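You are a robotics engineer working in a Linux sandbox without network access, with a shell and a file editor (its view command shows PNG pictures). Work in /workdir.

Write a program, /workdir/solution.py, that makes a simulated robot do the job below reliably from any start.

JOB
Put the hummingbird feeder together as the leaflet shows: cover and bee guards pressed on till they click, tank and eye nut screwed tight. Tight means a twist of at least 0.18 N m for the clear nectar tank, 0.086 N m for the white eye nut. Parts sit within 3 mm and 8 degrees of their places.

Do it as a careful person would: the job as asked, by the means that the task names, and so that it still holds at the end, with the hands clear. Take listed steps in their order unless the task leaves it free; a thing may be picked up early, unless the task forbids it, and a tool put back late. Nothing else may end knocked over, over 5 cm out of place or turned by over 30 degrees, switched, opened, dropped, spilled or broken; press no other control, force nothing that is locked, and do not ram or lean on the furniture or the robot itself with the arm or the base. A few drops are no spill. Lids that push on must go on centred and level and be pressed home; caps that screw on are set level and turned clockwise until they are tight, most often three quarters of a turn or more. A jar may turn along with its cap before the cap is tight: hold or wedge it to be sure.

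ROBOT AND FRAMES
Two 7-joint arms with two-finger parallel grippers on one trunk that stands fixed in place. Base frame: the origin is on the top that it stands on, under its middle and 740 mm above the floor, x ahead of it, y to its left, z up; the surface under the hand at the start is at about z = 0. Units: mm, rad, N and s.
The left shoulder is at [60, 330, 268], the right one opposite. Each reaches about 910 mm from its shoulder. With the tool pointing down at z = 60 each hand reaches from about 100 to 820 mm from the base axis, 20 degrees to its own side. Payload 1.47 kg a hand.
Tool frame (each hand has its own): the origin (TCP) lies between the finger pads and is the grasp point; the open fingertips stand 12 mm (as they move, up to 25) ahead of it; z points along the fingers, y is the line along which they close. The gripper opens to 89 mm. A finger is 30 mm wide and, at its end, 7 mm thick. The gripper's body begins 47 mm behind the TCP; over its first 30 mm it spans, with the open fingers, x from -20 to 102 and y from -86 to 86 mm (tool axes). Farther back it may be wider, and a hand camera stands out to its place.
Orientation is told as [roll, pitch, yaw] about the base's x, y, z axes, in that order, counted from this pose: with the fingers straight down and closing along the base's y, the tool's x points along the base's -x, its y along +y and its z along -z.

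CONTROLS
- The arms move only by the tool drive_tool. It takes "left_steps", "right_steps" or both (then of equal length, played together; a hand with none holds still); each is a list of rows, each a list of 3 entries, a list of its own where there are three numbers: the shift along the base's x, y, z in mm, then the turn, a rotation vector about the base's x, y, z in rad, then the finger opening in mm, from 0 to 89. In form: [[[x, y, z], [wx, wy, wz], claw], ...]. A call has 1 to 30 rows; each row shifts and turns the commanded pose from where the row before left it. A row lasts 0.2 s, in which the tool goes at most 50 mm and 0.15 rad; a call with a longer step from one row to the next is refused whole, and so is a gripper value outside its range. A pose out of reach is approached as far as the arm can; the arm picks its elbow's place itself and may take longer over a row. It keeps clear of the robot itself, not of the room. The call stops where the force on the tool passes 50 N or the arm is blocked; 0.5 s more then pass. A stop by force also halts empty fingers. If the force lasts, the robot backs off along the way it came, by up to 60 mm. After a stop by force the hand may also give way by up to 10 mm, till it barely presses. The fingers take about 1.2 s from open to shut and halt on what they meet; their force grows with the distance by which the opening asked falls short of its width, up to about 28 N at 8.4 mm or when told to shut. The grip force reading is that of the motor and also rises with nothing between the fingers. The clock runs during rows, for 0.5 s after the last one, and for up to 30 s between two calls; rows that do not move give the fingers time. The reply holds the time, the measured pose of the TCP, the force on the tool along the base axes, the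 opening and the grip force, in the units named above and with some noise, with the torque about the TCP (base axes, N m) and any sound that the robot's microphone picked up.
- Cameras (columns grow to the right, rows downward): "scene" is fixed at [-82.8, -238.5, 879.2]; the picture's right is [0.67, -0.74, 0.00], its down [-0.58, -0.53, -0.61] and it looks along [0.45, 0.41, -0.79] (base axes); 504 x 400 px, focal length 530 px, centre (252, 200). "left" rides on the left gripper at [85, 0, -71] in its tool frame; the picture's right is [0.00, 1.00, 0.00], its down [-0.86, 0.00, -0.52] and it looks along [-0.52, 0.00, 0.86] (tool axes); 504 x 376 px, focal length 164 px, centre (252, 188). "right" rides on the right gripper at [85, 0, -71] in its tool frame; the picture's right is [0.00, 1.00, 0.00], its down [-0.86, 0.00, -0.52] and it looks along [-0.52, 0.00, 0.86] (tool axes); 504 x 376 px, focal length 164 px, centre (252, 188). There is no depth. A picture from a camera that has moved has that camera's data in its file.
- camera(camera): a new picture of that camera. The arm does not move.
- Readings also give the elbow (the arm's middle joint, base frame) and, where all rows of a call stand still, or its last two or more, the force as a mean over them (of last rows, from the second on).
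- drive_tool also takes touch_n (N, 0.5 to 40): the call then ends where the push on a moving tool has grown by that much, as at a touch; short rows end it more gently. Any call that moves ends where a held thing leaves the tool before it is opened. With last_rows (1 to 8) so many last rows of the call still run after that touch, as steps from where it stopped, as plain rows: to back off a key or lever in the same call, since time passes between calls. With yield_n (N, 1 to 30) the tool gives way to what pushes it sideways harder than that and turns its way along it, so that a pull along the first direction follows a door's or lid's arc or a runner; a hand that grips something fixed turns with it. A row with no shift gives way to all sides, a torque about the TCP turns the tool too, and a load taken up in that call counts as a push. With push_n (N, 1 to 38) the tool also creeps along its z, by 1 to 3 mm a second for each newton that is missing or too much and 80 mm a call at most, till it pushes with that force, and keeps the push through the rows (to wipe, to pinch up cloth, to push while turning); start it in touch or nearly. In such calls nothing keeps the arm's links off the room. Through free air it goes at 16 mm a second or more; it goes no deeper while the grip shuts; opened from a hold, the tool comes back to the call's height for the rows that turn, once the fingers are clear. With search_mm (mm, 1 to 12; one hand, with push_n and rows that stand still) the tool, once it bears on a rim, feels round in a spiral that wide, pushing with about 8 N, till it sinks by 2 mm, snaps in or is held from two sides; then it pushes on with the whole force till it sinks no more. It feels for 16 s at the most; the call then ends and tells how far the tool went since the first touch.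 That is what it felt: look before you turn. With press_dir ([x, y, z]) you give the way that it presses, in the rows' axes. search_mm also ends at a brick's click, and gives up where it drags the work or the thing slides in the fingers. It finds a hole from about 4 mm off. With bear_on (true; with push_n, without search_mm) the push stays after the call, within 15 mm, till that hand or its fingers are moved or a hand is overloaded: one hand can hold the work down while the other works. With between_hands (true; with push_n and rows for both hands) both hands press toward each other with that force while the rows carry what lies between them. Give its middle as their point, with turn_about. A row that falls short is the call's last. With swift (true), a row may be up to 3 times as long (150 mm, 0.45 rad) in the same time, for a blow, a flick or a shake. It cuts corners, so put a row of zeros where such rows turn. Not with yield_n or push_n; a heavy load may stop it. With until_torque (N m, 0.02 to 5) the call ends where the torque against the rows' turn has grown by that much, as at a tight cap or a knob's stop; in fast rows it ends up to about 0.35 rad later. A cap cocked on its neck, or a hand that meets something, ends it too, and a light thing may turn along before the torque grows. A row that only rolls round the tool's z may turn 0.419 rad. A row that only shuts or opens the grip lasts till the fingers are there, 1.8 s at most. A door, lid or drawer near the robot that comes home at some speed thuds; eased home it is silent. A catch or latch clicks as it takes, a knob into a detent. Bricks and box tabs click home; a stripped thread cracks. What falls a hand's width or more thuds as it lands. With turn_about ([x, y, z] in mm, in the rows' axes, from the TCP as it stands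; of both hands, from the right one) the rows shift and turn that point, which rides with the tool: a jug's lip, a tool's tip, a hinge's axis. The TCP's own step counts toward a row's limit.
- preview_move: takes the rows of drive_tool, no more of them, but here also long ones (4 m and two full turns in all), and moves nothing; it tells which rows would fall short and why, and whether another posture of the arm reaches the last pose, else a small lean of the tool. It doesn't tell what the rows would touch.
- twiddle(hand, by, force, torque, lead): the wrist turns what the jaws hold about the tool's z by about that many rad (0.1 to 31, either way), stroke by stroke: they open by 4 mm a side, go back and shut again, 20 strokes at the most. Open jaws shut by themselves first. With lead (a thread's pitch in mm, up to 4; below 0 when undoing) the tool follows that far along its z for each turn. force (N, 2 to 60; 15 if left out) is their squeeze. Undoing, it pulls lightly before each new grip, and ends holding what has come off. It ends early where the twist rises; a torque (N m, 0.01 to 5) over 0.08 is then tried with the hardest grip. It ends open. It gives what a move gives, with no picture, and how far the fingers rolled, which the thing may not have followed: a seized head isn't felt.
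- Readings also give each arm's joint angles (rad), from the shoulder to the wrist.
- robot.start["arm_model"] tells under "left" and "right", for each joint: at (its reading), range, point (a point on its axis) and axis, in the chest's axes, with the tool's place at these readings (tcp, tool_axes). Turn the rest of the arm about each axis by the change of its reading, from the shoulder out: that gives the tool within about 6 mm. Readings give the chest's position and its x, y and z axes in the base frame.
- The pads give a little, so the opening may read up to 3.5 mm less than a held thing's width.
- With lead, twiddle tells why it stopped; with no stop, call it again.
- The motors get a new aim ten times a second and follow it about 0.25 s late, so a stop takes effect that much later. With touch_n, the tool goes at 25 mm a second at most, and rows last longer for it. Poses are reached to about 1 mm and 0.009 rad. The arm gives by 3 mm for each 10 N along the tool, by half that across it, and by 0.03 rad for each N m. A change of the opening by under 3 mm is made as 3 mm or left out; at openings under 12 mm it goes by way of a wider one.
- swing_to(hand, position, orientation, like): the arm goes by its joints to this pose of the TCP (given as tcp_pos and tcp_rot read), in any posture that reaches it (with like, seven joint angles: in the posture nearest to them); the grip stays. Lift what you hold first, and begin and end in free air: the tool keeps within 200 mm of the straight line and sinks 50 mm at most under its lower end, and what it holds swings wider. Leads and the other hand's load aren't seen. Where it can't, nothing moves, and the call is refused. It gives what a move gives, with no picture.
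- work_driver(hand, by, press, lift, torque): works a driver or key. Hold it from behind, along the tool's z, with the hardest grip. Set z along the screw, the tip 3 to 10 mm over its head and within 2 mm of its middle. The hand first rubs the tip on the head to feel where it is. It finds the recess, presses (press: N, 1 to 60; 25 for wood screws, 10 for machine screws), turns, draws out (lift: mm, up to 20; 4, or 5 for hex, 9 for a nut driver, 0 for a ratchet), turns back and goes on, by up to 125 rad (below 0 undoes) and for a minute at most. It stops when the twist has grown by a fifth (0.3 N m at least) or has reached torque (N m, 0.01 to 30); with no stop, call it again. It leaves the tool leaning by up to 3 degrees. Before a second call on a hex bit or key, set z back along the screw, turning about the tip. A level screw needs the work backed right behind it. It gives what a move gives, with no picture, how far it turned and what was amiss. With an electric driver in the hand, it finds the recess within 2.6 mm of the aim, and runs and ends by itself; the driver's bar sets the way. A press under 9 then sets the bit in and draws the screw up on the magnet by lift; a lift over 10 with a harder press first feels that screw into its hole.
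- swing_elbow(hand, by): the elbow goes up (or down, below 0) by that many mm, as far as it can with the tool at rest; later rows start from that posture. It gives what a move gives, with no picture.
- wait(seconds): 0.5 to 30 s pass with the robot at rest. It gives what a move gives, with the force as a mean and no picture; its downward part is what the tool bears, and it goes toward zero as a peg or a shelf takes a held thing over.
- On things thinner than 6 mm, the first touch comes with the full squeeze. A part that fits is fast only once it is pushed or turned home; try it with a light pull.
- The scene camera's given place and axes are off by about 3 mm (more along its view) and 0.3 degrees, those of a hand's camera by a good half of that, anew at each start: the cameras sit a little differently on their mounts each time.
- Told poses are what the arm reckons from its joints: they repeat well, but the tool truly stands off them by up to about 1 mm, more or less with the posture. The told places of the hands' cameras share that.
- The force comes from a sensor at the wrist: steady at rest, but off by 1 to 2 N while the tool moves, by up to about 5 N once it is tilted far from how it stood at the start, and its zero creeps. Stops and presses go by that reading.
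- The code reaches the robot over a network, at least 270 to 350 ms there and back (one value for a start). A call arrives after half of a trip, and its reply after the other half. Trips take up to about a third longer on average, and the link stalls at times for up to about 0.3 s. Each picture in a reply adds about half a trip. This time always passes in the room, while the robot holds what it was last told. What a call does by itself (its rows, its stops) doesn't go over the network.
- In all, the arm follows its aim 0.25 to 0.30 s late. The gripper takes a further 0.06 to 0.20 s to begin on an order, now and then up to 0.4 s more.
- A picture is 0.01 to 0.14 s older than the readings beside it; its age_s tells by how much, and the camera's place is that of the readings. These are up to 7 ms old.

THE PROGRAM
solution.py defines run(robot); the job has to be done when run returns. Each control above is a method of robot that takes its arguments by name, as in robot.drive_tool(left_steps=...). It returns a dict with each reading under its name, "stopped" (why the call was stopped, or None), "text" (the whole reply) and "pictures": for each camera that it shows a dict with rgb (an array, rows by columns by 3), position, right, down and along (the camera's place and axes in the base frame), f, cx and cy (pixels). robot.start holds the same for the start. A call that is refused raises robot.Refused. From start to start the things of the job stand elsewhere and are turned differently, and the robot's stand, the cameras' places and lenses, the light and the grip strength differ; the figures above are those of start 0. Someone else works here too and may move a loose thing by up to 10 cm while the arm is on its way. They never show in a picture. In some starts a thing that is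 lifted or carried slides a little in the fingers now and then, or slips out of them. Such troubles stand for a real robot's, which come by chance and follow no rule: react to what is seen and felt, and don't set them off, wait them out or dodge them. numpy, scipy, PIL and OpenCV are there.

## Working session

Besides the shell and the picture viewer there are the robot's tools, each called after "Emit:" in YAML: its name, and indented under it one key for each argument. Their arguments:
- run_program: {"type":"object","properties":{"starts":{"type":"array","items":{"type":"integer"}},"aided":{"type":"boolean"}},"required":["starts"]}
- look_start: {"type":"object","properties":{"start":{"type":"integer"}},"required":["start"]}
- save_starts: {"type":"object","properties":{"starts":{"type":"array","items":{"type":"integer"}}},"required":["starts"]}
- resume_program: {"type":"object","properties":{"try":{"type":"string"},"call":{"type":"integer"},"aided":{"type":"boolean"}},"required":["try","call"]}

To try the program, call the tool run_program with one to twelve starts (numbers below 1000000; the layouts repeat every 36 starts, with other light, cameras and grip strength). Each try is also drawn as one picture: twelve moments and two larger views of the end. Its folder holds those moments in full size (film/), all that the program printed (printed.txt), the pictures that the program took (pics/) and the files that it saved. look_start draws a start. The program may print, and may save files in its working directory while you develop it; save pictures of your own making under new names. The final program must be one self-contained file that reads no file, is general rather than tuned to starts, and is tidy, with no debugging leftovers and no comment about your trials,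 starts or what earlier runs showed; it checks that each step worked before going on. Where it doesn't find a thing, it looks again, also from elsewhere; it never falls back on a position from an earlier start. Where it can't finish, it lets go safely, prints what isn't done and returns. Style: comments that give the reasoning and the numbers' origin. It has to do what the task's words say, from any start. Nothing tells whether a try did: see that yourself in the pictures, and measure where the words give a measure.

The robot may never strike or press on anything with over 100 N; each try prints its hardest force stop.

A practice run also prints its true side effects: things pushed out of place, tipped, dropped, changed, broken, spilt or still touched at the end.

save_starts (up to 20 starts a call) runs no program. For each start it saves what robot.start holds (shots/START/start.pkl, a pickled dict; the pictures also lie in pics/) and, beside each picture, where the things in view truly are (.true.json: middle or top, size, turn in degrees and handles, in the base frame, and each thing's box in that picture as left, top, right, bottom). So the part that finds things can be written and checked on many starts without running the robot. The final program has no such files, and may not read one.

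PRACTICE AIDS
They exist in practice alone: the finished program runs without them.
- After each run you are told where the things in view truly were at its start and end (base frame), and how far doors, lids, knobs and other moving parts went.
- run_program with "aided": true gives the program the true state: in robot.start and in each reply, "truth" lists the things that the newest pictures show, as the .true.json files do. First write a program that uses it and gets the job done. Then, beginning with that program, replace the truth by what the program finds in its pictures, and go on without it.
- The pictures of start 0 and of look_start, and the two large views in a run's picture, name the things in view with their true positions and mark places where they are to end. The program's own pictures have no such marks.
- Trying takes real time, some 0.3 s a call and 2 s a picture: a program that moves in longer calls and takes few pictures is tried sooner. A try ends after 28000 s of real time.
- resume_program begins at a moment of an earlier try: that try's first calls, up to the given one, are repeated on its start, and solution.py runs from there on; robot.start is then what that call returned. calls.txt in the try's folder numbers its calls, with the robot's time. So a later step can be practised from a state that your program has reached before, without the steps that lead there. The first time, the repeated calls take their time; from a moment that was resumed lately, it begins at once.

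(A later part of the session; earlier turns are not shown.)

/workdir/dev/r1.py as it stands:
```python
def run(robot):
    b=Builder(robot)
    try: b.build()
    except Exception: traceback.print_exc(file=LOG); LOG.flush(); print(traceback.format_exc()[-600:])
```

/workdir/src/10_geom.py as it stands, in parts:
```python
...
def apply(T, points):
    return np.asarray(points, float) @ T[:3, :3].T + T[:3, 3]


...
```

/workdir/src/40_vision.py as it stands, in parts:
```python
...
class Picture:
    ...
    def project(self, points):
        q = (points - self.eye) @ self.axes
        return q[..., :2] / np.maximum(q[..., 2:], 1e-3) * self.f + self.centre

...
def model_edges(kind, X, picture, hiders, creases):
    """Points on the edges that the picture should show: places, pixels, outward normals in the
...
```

```bash
cd /workdir && cat runs/019_start0/notes.txt; tail -32 runs/019_start0/log.txt | cut -c1-170 | head -18; cat >> dev/replay.py <<'E'
def frame(name):
    tb=TB; out=None
    while tb:
        if tb.tb_frame.f_code.co_name==name: out=tb.tb_frame.f_locals
        tb=tb.tb_next
    return out
def overlay(pics,items,path='v/a.png',size=400,zoom=1.3):
    tiles=[]; h=size//2
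    for p in pics:
        kind,X=items[0]; c=p.project(apply(X,kind.middle)); d=(apply(X,kind.middle)-p.eye)@p.axes[:,2]; s=h/(max(kind.radius,22)/d*p.f*zoom)
        M=np.array([[s,0,h-s*c[0]],[0,s,h-s*c[1]]]); im=cv2.warpAffine(p.rgb,M,(size,size),flags=cv2.INTER_CUBIC); im=(np.clip(im/255,0,1)**.7*255).astype(np.uint8)
        for kind,X in items:
            _,uv,_,o=model_edges(kind,X,p,[],kind.creases)
            for (u,v),oo in zip(uv*s+M[:,2],o):
                if 0<=u<size-1 and 0<=v<size-1: im[int(v+.5),int(u+.5)]=(0,255,255) if oo else (255,0,255)
        tiles.append(im)
    im=np.concatenate(tiles,1)[...,::-1]
    if path: cv2.imwrite(path,im)
    return im
if len(sys.argv)>3: exec(sys.argv[3])
E
python3 dev/replay.py runs/019_start0 9999 "L=frame('calibrate'); print(L['found'],len(L['pictures']),show(L['X'])); overlay(L['pictures'],[(BASIN,L['X'])],size=360)" 2>&1 | tail -2
```

```text
#56 71s survey ['tank'] bar0:0.82 blo0:0.31 hat0:0.94 cov0:0.84 bas0:0.59 flo0:0.62 flo0:0.64 flo0:0.60 nut1:0.54 flo0:0.52 moa0:0.88 per0:0.54 per0:0.47 per0:0.43 per0:0.37 gua0:0.83 gua1:0.53 gua1:0.51 gua0:0.47
#56 72s plan cover [174.2 534.2   1.2] yaw 59.4 tilt 0.2 left Seat cost 0.88 w 42.0 lean 8>8 to [453. 265.  15.]
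#71 89s TROUBLE the left camera could not be calibrated
#56 72s plan cover [174.2 534.2   1.2] yaw 59.4 tilt 0.2 left Seat cost 0.88 w 42.0 lean 8>8 to [453. 265.  15.]
57 pre l 
58 dri l 27  p [452.5, 264.3, 104.5] r [0.01 0.   0.58] F [0.4, -0.4, 0.2] Tz -0.01 op 89.0 sw 0 q7 -2.4 
59 cam l 
60 pre l 
61 dri l 9  p [438.7, 337.7, 103.4] r [0.   0.   1.78] F [0.6, -0.2, 0.5] Tz -0.02 op 89.0 sw 0 q7 -1.393 
62 cam l 
63 pre l 
64 dri l 9  p [453.3, 264.4, 103.3] r [-0.   -0.    2.98] F [0.3, -0.1, 0.5] Tz 0.0 op 89.0 sw 0 q7 0.0 
65 cam l 
66 pre l 
67 dri l 9  p [415.5, 200.4, 103.3] r [-0.    0.   -2.11] F [0.3, 0.3, 0.2] Tz -0.01 op 89.0 sw 2 q7 1.347 
68 cam l 
69 pre l 
70 dri l 9  p [453.6, 265.4, 102.6] r [ 0.   0.  -0.9] F [0.6, -0.5, 0.5] Tz -0.01 op 89.0 sw 1 q7 2.389 
71 cam l 
#71 89s TROUBLE the left camera could not be calibrated
Traceback (most recent call last):
Trouble: the left camera could not be calibrated
0.3861867704280156 5 [454.4 264.5  -0.6] yaw -6.8 tilt 1.1
```

View /workdir/v/a.png

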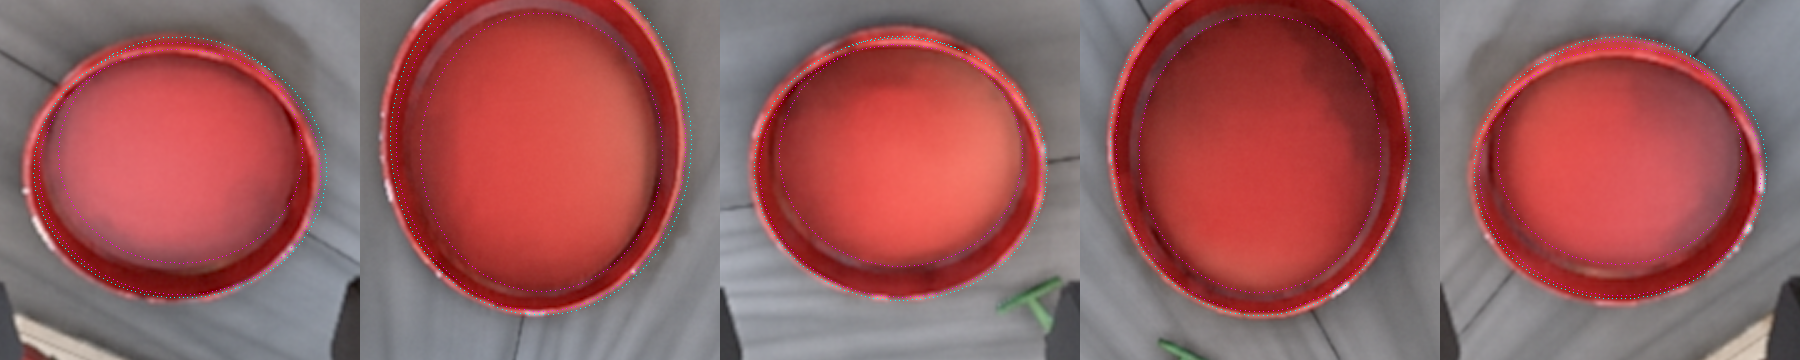

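```bash
cd /workdir && wc -l src/*.py dev/*.py && cat mk.sh && cat src/10_geom.py src/20_parts.py
```

```text
   188 src/10_geom.py
   192 src/20_parts.py
   186 src/30_robot.py
   340 src/40_vision.py
   217 src/45_scene.py
    92 src/50_rig.py
   345 src/60_plan.py
   116 src/70_move.py
   183 src/75_look.py
   404 src/80_job.py
    54 dev/base0.py
    28 dev/c1.py
    25 dev/c2.py
    15 dev/crops.py
    18 dev/d1.py
    13 dev/d2.py
    23 dev/d3.py
    14 dev/e1.py
    32 dev/e2.py
    19 dev/e3.py
    25 dev/e4.py
    18 dev/e5.py
     7 dev/lf.py
     8 dev/lib.py
    51 dev/log.py
    16 dev/m1.py
     8 dev/m2.py
    23 dev/m3.py
    98 dev/measure.py
     4 dev/r1.py
    47 dev/replay.py
    18 dev/s1.py
    54 dev/shapes.py
    18 dev/t1.py
    18 dev/t2.py
     8 dev/t3.py
     6 dev/t4.py
    14 dev/t5.py
    10 dev/t6.py
     9 dev/t7.py
    71 dev/x0.py
    32 dev/x1.py
    12 dev/x2.py
    31 dev/x3.py
    16 dev/x4.py
    22 dev/x5.py
  3148 total
#!/bin/sh
cd /workdir && cat src/*.py dev/log.py dev/r1.py > solution.py && python3 -m py_compile solution.py
import itertools
import math
import re

import cv2
import numpy as np
from scipy.spatial import ConvexHull
from scipy.spatial.transform import Rotation

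# ======================================================================================
# Geometry. A pose is a 4 x 4 matrix; lengths are in mm and angles in rad.
# ======================================================================================

PI = math.pi
DEG = PI / 180
EX, EY, EZ = np.eye(3)
DOWN = np.diag([-1.0, 1.0, -1.0])       # the tool's axes at roll = pitch = yaw = 0


def norm(v):
    return float(np.linalg.norm(v))


def unit(v):
    v = np.asarray(v, float)
    return v / max(norm(v), 1e-12)


def rot(w):
    """The matrix of the rotation vector w (Rodrigues' formula)."""
    x, y, z = (float(c) for c in w)
    a = math.sqrt(x * x + y * y + z * z)
    if a < 1e-12:
        return np.eye(3)
    k = np.array([[0, -z, y], [z, 0, -x], [-y, x, 0]]) / a
    return np.eye(3) + math.sin(a) * k + (1 - math.cos(a)) * k @ k


def rotvec(R):
    return Rotation.from_matrix(R[:3, :3]).as_rotvec()


def pose(p=(0, 0, 0), R=None):
    T = np.eye(4)
    T[:3, 3] = p
    if R is not None:
        T[:3, :3] = R
    return T


def spin(axis, angle):
    return pose(R=rot(np.asarray(axis, float) * angle))


def inv(T):
    return pose(-T[:3, :3].T @ T[:3, 3], T[:3, :3].T)


def apply(T, points):
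    return np.asarray(points, float) @ T[:3, :3].T + T[:3, 3]


def shifted(T, by):
    return pose(T[:3, 3] + by, T[:3, :3])


def turned(T, w, about):
    """T turned by the rotation vector w about a point."""
    R = rot(w)
    return pose(about + R @ (T[:3, 3] - about), R @ T[:3, :3])


def angle_between(a, b):
    return math.acos(max(-1.0, min(1.0, float(np.dot(unit(a), unit(b))))))


def align(a, b):
    """The shortest rotation vector that takes direction a to direction b."""
    axis = np.cross(a, b)
    if norm(axis) < 1e-9:
        axis = np.cross(a, EY if abs(unit(a)[1]) < 0.9 else EX)
    return unit(axis) * angle_between(a, b)


def wrap(a):
    return (a + PI) % (2 * PI) - PI


def heading(v):
    return math.atan2(v[1], v[0])


def level(a):
    """The level unit vector with heading a."""
    return np.array([math.cos(a), math.sin(a), 0.0])


def down(yaw):
    return rot(EZ * yaw) @ DOWN


# Every solid is a closed loft: an array (rings, corners, 3), each ring joined to the next.

def lathe(profile, corners):
    """The solid swept about z by a counter-clockwise outline of (radius, z) points."""
    a = np.arange(corners) * 2 * PI / corners
    grow = 1 + (PI / corners) ** 2 / 3      # makes the polygon's mean radius the true one
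    return np.array([np.c_[max(r, 0.01) * grow * np.cos(a), max(r, 0.01) * grow * np.sin(a),
                           np.full(corners, z)] for r, z in profile])


def prism(outline, z0, z1):
    """The solid over a convex counter-clockwise outline of (x, y) points."""
    outline = np.asarray(outline, float)
    core = outline.mean(0) + 1e-3 * (outline - outline.mean(0))
    return np.array([np.c_[ring, np.full(len(ring), z)]
                     for ring, z in ((core, z0), (outline, z0), (outline, z1), (core, z1))])


def rectangle(x0, x1, y0, y1):
    return np.array([(x1, y0), (x1, y1), (x0, y1), (x0, y0)], float)


def box(x0, x1, y0, y1, z0, z1):
    return prism(rectangle(x0, x1, y0, y1), z0, z1)


def square_lathe(profile):
    """As lathe, with a square section; the profile holds (half width, z)."""
    return np.array([np.c_[rectangle(-1, 1, -1, 1) * max(r, 0.01), np.full(4, z)]
                     for r, z in profile])


class Mesh:
    """The four-cornered faces of some solids, and the edges between them."""

    def __init__(self, solids):
        quads, ends, sides = [], [], []
        for s in solids:
            ahead, beside = np.roll(s, -1, 0), np.roll(s, -1, 1)
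            index = sum(map(len, quads)) + np.arange(s[..., 0].size).reshape(s.shape[:2])
            quads.append(np.stack([s, beside, np.roll(ahead, -1, 1), ahead], 2).reshape(-1, 4, 3))
            # Each edge runs counter-clockwise round the first of its two faces.
            ends += [np.stack(e, 2).reshape(-1, 2, 3) for e in ((s, beside), (ahead, s))]
            sides += [np.stack([index, np.roll(index, 1, k)], 2).reshape(-1, 2) for k in (0, 1)]
        self.quads, ends, sides = (np.concatenate(x) for x in (quads, ends, sides))
        q = self.quads
        cross = np.cross(q[:, 2] - q[:, 0], q[:, 3] - q[:, 1])
        self.areas = np.linalg.norm(cross, axis=1) / 2
        self.normals = cross / np.maximum(2 * self.areas, 1e-12)[:, None]
        # The hair-thin rings that close a solid at its axis are no edges.
        width = np.linalg.norm(q[:, 1] - q[:, 0], axis=1) + np.linalg.norm(q[:, 2] - q[:, 3], axis=1)
        self.real = width > 0.3
        keep = self.real[sides].all(1)
        self.ends, self.sides = ends[keep], sides[keep]
        self.sharp = (self.normals[self.sides[:, 0]] * self.normals[self.sides[:, 1]]).sum(1) < 0.5
        self.corners = np.unique(q.reshape(-1, 3).round(2), axis=0)

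    def cloud(self, spacing):
        """Points all over the surface, about that far apart."""
        out = []
        for q in self.quads[self.real]:
            nu = 1 + math.ceil(max(norm(q[1] - q[0]), norm(q[2] - q[3])) / spacing)
            nv = 1 + math.ceil(max(norm(q[3] - q[0]), norm(q[2] - q[1])) / spacing)
            u, v = np.linspace(0, 1, nu)[:, None, None], np.linspace(0, 1, nv)[None, :, None]
            out.append(((q[0] * (1 - u) + q[1] * u) * (1 - v)
                        + (q[3] * (1 - u) + q[2] * u) * v).reshape(-1, 3))
        out = np.concatenate(out)
        return out[np.unique(np.round(out / spacing), axis=0, return_index=True)[1]]

    def depth(self, eye, rays):
        """For each ray from the eye, the multiple of it that meets the mesh first (inf: none)."""
        q = self.quads - eye
        reach = (self.normals * q[:, 0]).sum(1)
        front = (reach < 0) & self.real
        q, reach = q[front], reach[front]
        if not len(q) or not len(rays):
            return np.full(len(rays), np.inf)
        walls = np.cross(q, np.roll(q, -1, 1)).astype(np.float32)
        r32 = rays.astype(np.float32)
        inside = r32 @ walls[:, 0].T <= 0
        for k in (1, 2, 3):
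            inside &= r32 @ walls[:, k].T <= 0
        i, j = np.nonzero(inside)
        t = reach[j] / np.minimum((rays[i] * self.normals[front][j]).sum(1), -1e-9)
        out = np.full(len(rays), np.inf)
        np.minimum.at(out, i, t)
        return out


# ======================================================================================
# The parts. Their dimensions come from fitting these shapes to close-up pictures.
# A part's z axis points up as it sits in the finished feeder.
# ======================================================================================

class Kind:
    """One kind of thing: its shape, how it can lie and where it can be gripped.

    fold: the order of its symmetry about z (0: round). lies: for each way it can lie, the
    direction in it that then points down; the first is the one it is best fitted from. grips:
    (middle, closing axis, width, how far the face reaches beyond its middle, cost), without their
    symmetric twins. creases: whether its inner edges are crisp enough to be measured.
    """

    def __init__(self, name, colour, solids, fold, weight_at, lies, grips=(), count=1,
                 creases=True):
        self.name, self.colour, self.fold, self.count = name, colour, fold, count
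        self.solids, self.mesh, self.creases = solids, Mesh(solids), creases
        self.weight_at = np.array(weight_at, float)
        corners = self.mesh.corners
        self.hull = corners[ConvexHull(corners).vertices]
        self.middle = (corners.min(0) + corners.max(0)) / 2
        if fold != 1:
            self.middle[:2] = 0
        self.radius = float(np.linalg.norm(corners - self.middle, axis=1).max())
        self.cell = self.radius / (12 if self.radius < 40 else 22)      # of its outline templates
        self.fine = self.mesh.cloud(0.7 * self.cell)
        self.cloud = self.mesh.cloud(max(2.0, self.radius / 22))        # for collision checks
        self.lies = [unit(d) for d in lies]
        self.grips, self.falls = grips, {}
        self.box = np.c_[corners.min(0), corners.max(0)].reshape(1, 6)

    def settle(self, d):
        """Set down with direction d lowest, it topples till its weight can sink no further."""
        d, step = unit(d), 0.04
        arms = self.hull - self.weight_at
        ring = np.arange(36) * PI / 18
        while step > 1e-3:
            u = unit(np.cross(d, EY if abs(d[1]) < 0.9 else EX))
            near = d * math.cos(step) + math.sin(step) * (np.outer(np.cos(ring), u)
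                                                          + np.outer(np.sin(ring), np.cross(d, u)))
            heights = (arms @ near.T).max(0)
            if heights.min() < (arms @ d).max() - 1e-3:
                d = near[heights.argmin()]
            else:
                step /= 2
        return d

    def falls_to(self, d):
        """The index of the way of lying that it topples into from there (None: another)."""
        key = tuple(np.round(d, 2))
        if key not in self.falls:
            lie, off = self.lie_of(self.lying(self.settle(d), 0, (0, 0)))
            self.falls[key] = lie if off < 10 * DEG else None
        return self.falls[key]

    def lying(self, d, yaw, xy):
        """Its pose on the table with direction d pointing down and its middle over xy."""
        R = rot(EZ * yaw) @ rot(align(d, -EZ))
        return pose(np.r_[np.asarray(xy)[:2] - (R @ self.middle)[:2], (self.hull @ d).max()], R)

    def spins(self, steps):
        """The turns about its own z that leave it looking the same."""
        n = self.fold or steps
        return [spin(EZ, 2 * PI * k / n) for k in range(n)]

    def turn_between(self, X, Y):
        """The angle by which two of its poses differ to the eye."""
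        if self.fold == 0:
            return angle_between(X[:3, 2], Y[:3, 2])
        return min(norm(rotvec(inv(X) @ Y @ S)) for S in self.spins(1))

    def lie_of(self, X):
        """The index of the way of lying nearest to pose X, and the angle to it."""
        d = -X[2, :3]
        if self.fold == 0:
            errors = [abs(angle_between(d, EZ) - angle_between(e, EZ)) for e in self.lies]
        else:
            errors = [min(angle_between(d, S[:3, :3] @ e) for S in self.spins(1))
                      for e in self.lies]
        return int(np.argmin(errors)), min(errors)


def fourfold(*solids):
    return [apply(spin(EZ, k * PI / 2), s) for k in range(4) for s in solids]


def holed(outer, inner, z0, z1):
    return np.array([np.c_[ring, np.full(len(ring), z)]
                     for ring, z in ((inner, z0), (outer, z0), (outer, z1), (inner, z1))])


def petal():
    a = np.arange(12) * PI / 6
    return prism(np.c_[11.8 + 5.4 * np.cos(a), 6.1 * np.sin(a)], 7.8, 10.4)


def holder_block():
    ring = np.array([level(PI / 4 + k * PI / 8)[:2] for k in range(16)])
    return holed(34 * ring / np.abs(ring).max(1)[:, None], 17 * ring, 0, 22)


DECK, COLLAR_TOP, TUBE_TOP = 12.0, 30.0, 31.0       # heights on the cover
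TUBE_AT, SOCKET_AT = 46.0, 75.0                     # radii on the cover
COVER_SEAT = 16.0                                   # the cover's height once it has clicked
TANK_TOP, STEM_TOP = 122.0, 170.0                   # heights on the tank, from its mouth
UPRIGHT, UPTURNED, ON_SIDE = (0, 0, -1), (0, 0, 1), (1, 0, 0)

BASIN = Kind("basin", "red",
             [lathe([(0, 0), (59, 0), (61.4, 24), (59.2, 24), (56.8, 2.5), (0, 2.5)], 48)],
             0, (0, 0, 7), [UPRIGHT], [((0, 60, 20), EY, 4.0, 0, 0)])
COVER = Kind("cover", "red",
             [lathe([(0, 0), (65.6, 0), (65.6, DECK), (21, DECK), (21, COLLAR_TOP),
                     (17.1, COLLAR_TOP), (17.1, DECK), (0, DECK)], 48)]
             + fourfold(holed(rectangle(62, 83, -8, 8),
                              rectangle(SOCKET_AT - 3.6, SOCKET_AT + 3.6, -3.6, 3.6), 0, DECK + 0.1),
                        lathe([(0, 9), (4.2, 9), (4.2, 28.5), (1.7, TUBE_TOP), (0, TUBE_TOP)], 12)
                        + TUBE_AT * EX),
             4, (0, 0, 11), [UPRIGHT], [((0, 0, 24), level(k * PI / 8), 42.0, 0, 0) for k in range(4)])
# The cover clicked onto the basin, in the cover's frame.
BOWL = Kind("covered basin", "red", COVER.solids + [BASIN.solids[0] - COVER_SEAT * EZ],
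            4, (0, 0, 0), [UPRIGHT], COVER.grips)
PERCH = Kind("perch", "green",
             [box(-6.3, 6.3, -6.3, 6.3, 0, 13.6),
              square_lathe([(0, -11.6), (2.4, -11.6), (3.2, -10.8), (3.2, 1), (0, 1)]),
              box(5, 33, -2.45, 2.45, 0.3, 4.2),
              apply(pose((33, 0, 2.4), rot(EX * PI / 2)),
                    lathe([(0, -20), (2.6, -20), (2.6, 20), (0, 20)], 12))],
             1, (8.4, 0, 4),
             [(0.355, 0, -0.935), (0.3, 0, 0.954), (-0.35, 0.937, 0), (-0.35, -0.937, 0),
              (-0.32, 0.885, -0.34), (-0.32, -0.885, -0.34)],
             [((0, 0, 7.5), EY, 13.0, 3, 0), ((0, 0, 10), EX, 13.0, 2, 0.6),
              ((33, 14, 2.4), EX, 5.2, 0, 1.0), ((33, -14, 2.4), EX, 5.2, 0, 1.0)],
             count=4, creases=False)
# Five petals: one pad bears on a petal's tip, the other on the two petals opposite.
FLOWER = Kind("flower", "white",
              [lathe([(4.7, 0), (8.1, 0), (8.1, 11.2), (4.7, 11.2)], 20)]
              + [apply(spin(EZ, k * 2 * PI / 5), petal()) for k in range(5)],
              5, (0, 0, 7.0), [UPRIGHT, UPTURNED],
              [((1, 0, 9), EX, 32.4, 0, 0), ((0, 0, 2), EX, 16.2, 1, 0.5)], count=4)
GUARD = Kind("bee guard", "yellow",
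             [lathe([(0, 0), (7.9, 0), (7.9, 10.7), (6.3, 10.8), (5.3, 13.5), (1.5, 15.6),
                     (0, 15.6)], 20)],
             0, (0, 0, 6), [UPRIGHT, ON_SIDE], [((0, 0, 7), EY, 16.0, 1, 0)], count=4, creases=False)
TANK = Kind("tank", "white",
            [lathe([(0, 0), (15.8, 0), (15.8, 21.6), (26.8, 35.5), (26.8, 110), (25.2, 116),
                    (20.8, 120.4), (14.8, TANK_TOP), (4, TANK_TOP), (4, STEM_TOP - 1.5),
                    (2.5, STEM_TOP), (0, STEM_TOP)], 32)],
            0, (0, 0, 70), [UPRIGHT, ON_SIDE],
            [((0, 0, z), EY, 54.0, 0, abs(z - 70) / 100) for z in (70, 90, 108)], creases=False)
HAT = Kind("rain hat", "red",
           [lathe([(4.1, 14), (12, 14), (59, 0), (61.8, 0), (61.8, 2), (12, 17.1), (12, 30),
                   (4.1, 30)], 48)],
           0, (0, 0, 10), [UPRIGHT], [((0, 0, 27), EY, 24.0, 0, 0)])
MOAT = Kind("ant moat", "green",
            [lathe([(4.25, 0), (20, 0), (23, 20), (21.2, 20), (18.5, 2.5), (8, 2.5), (8, 22),
                    (4.25, 22)], 32)],
            0, (0, 0, 8), [UPRIGHT, UPTURNED, (0.99, 0, -0.15)], [((0, 0, 18), EY, 46.0, 0, 0)])
NUT = Kind("eye nut", "white",
           [lathe([(3.9, 0), (11, 0), (11, 13.3), (9, 15.9), (0, 15.9), (0, 10), (3.9, 10)], 24),
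            apply(pose((0, 0, 28), rot(EX * PI / 2)),
                  lathe([(8.5, -3.8), (12.8, -3.8), (14.4, -1.5), (14.4, 1.5), (12.8, 3.8),
                         (8.5, 3.8), (6.9, 1.5), (6.9, -1.5)], 24))],
           2, (0, 0, 17), [UPRIGHT, (0, 0.974, 0.225), (0.993, 0, -0.12)],
           [((0, 0, 36), EY, 7.6, 0, 0), ((0, 0, 28), EX, 29.0, 0.5, 0.3), ((0, 0, 7), EX, 22.0, 2, 0)])
PARTS = [BASIN, COVER, PERCH, FLOWER, GUARD, TANK, HAT, MOAT, NUT]

# The wooden holders and the leaflet are only in the way.
BLOCK = Kind("wooden block", "wood", [holder_block()], 4, (0, 0, 10), [UPRIGHT])
BAR = Kind("wooden bar", "wood", [box(-135, 135, -20, 20, 0, 18)], 2, (0, 0, 9), [UPRIGHT])
KINDS = PARTS + [BLOCK, BAR]
# An A3 sheet leaning back by 30 degrees; x points from its foot to its back.
LEAFLET_FACE = pose((0, 0, 4), rot(EY * 30 * DEG))
LEAFLET = Kind("leaflet", "paper", [apply(LEAFLET_FACE, box(0, 3, -210, 210, 0, 298))],
               1, (75, 0, 130), [], creases=False)


class Thing:
    """One thing on the table. seat: its pose on the cover, once it has been fitted."""

    def __init__(self, kind, X):
        self.kind, self.X, self.seat = kind, X, None
        self.rating, self.range = 0.0, np.inf

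    @property
    def middle(self):
        return apply(self.X, self.kind.middle)

    def distance(self, point):
        return float(np.linalg.norm(self.kind.cloud - apply(inv(self.X), point), axis=1).min())
```

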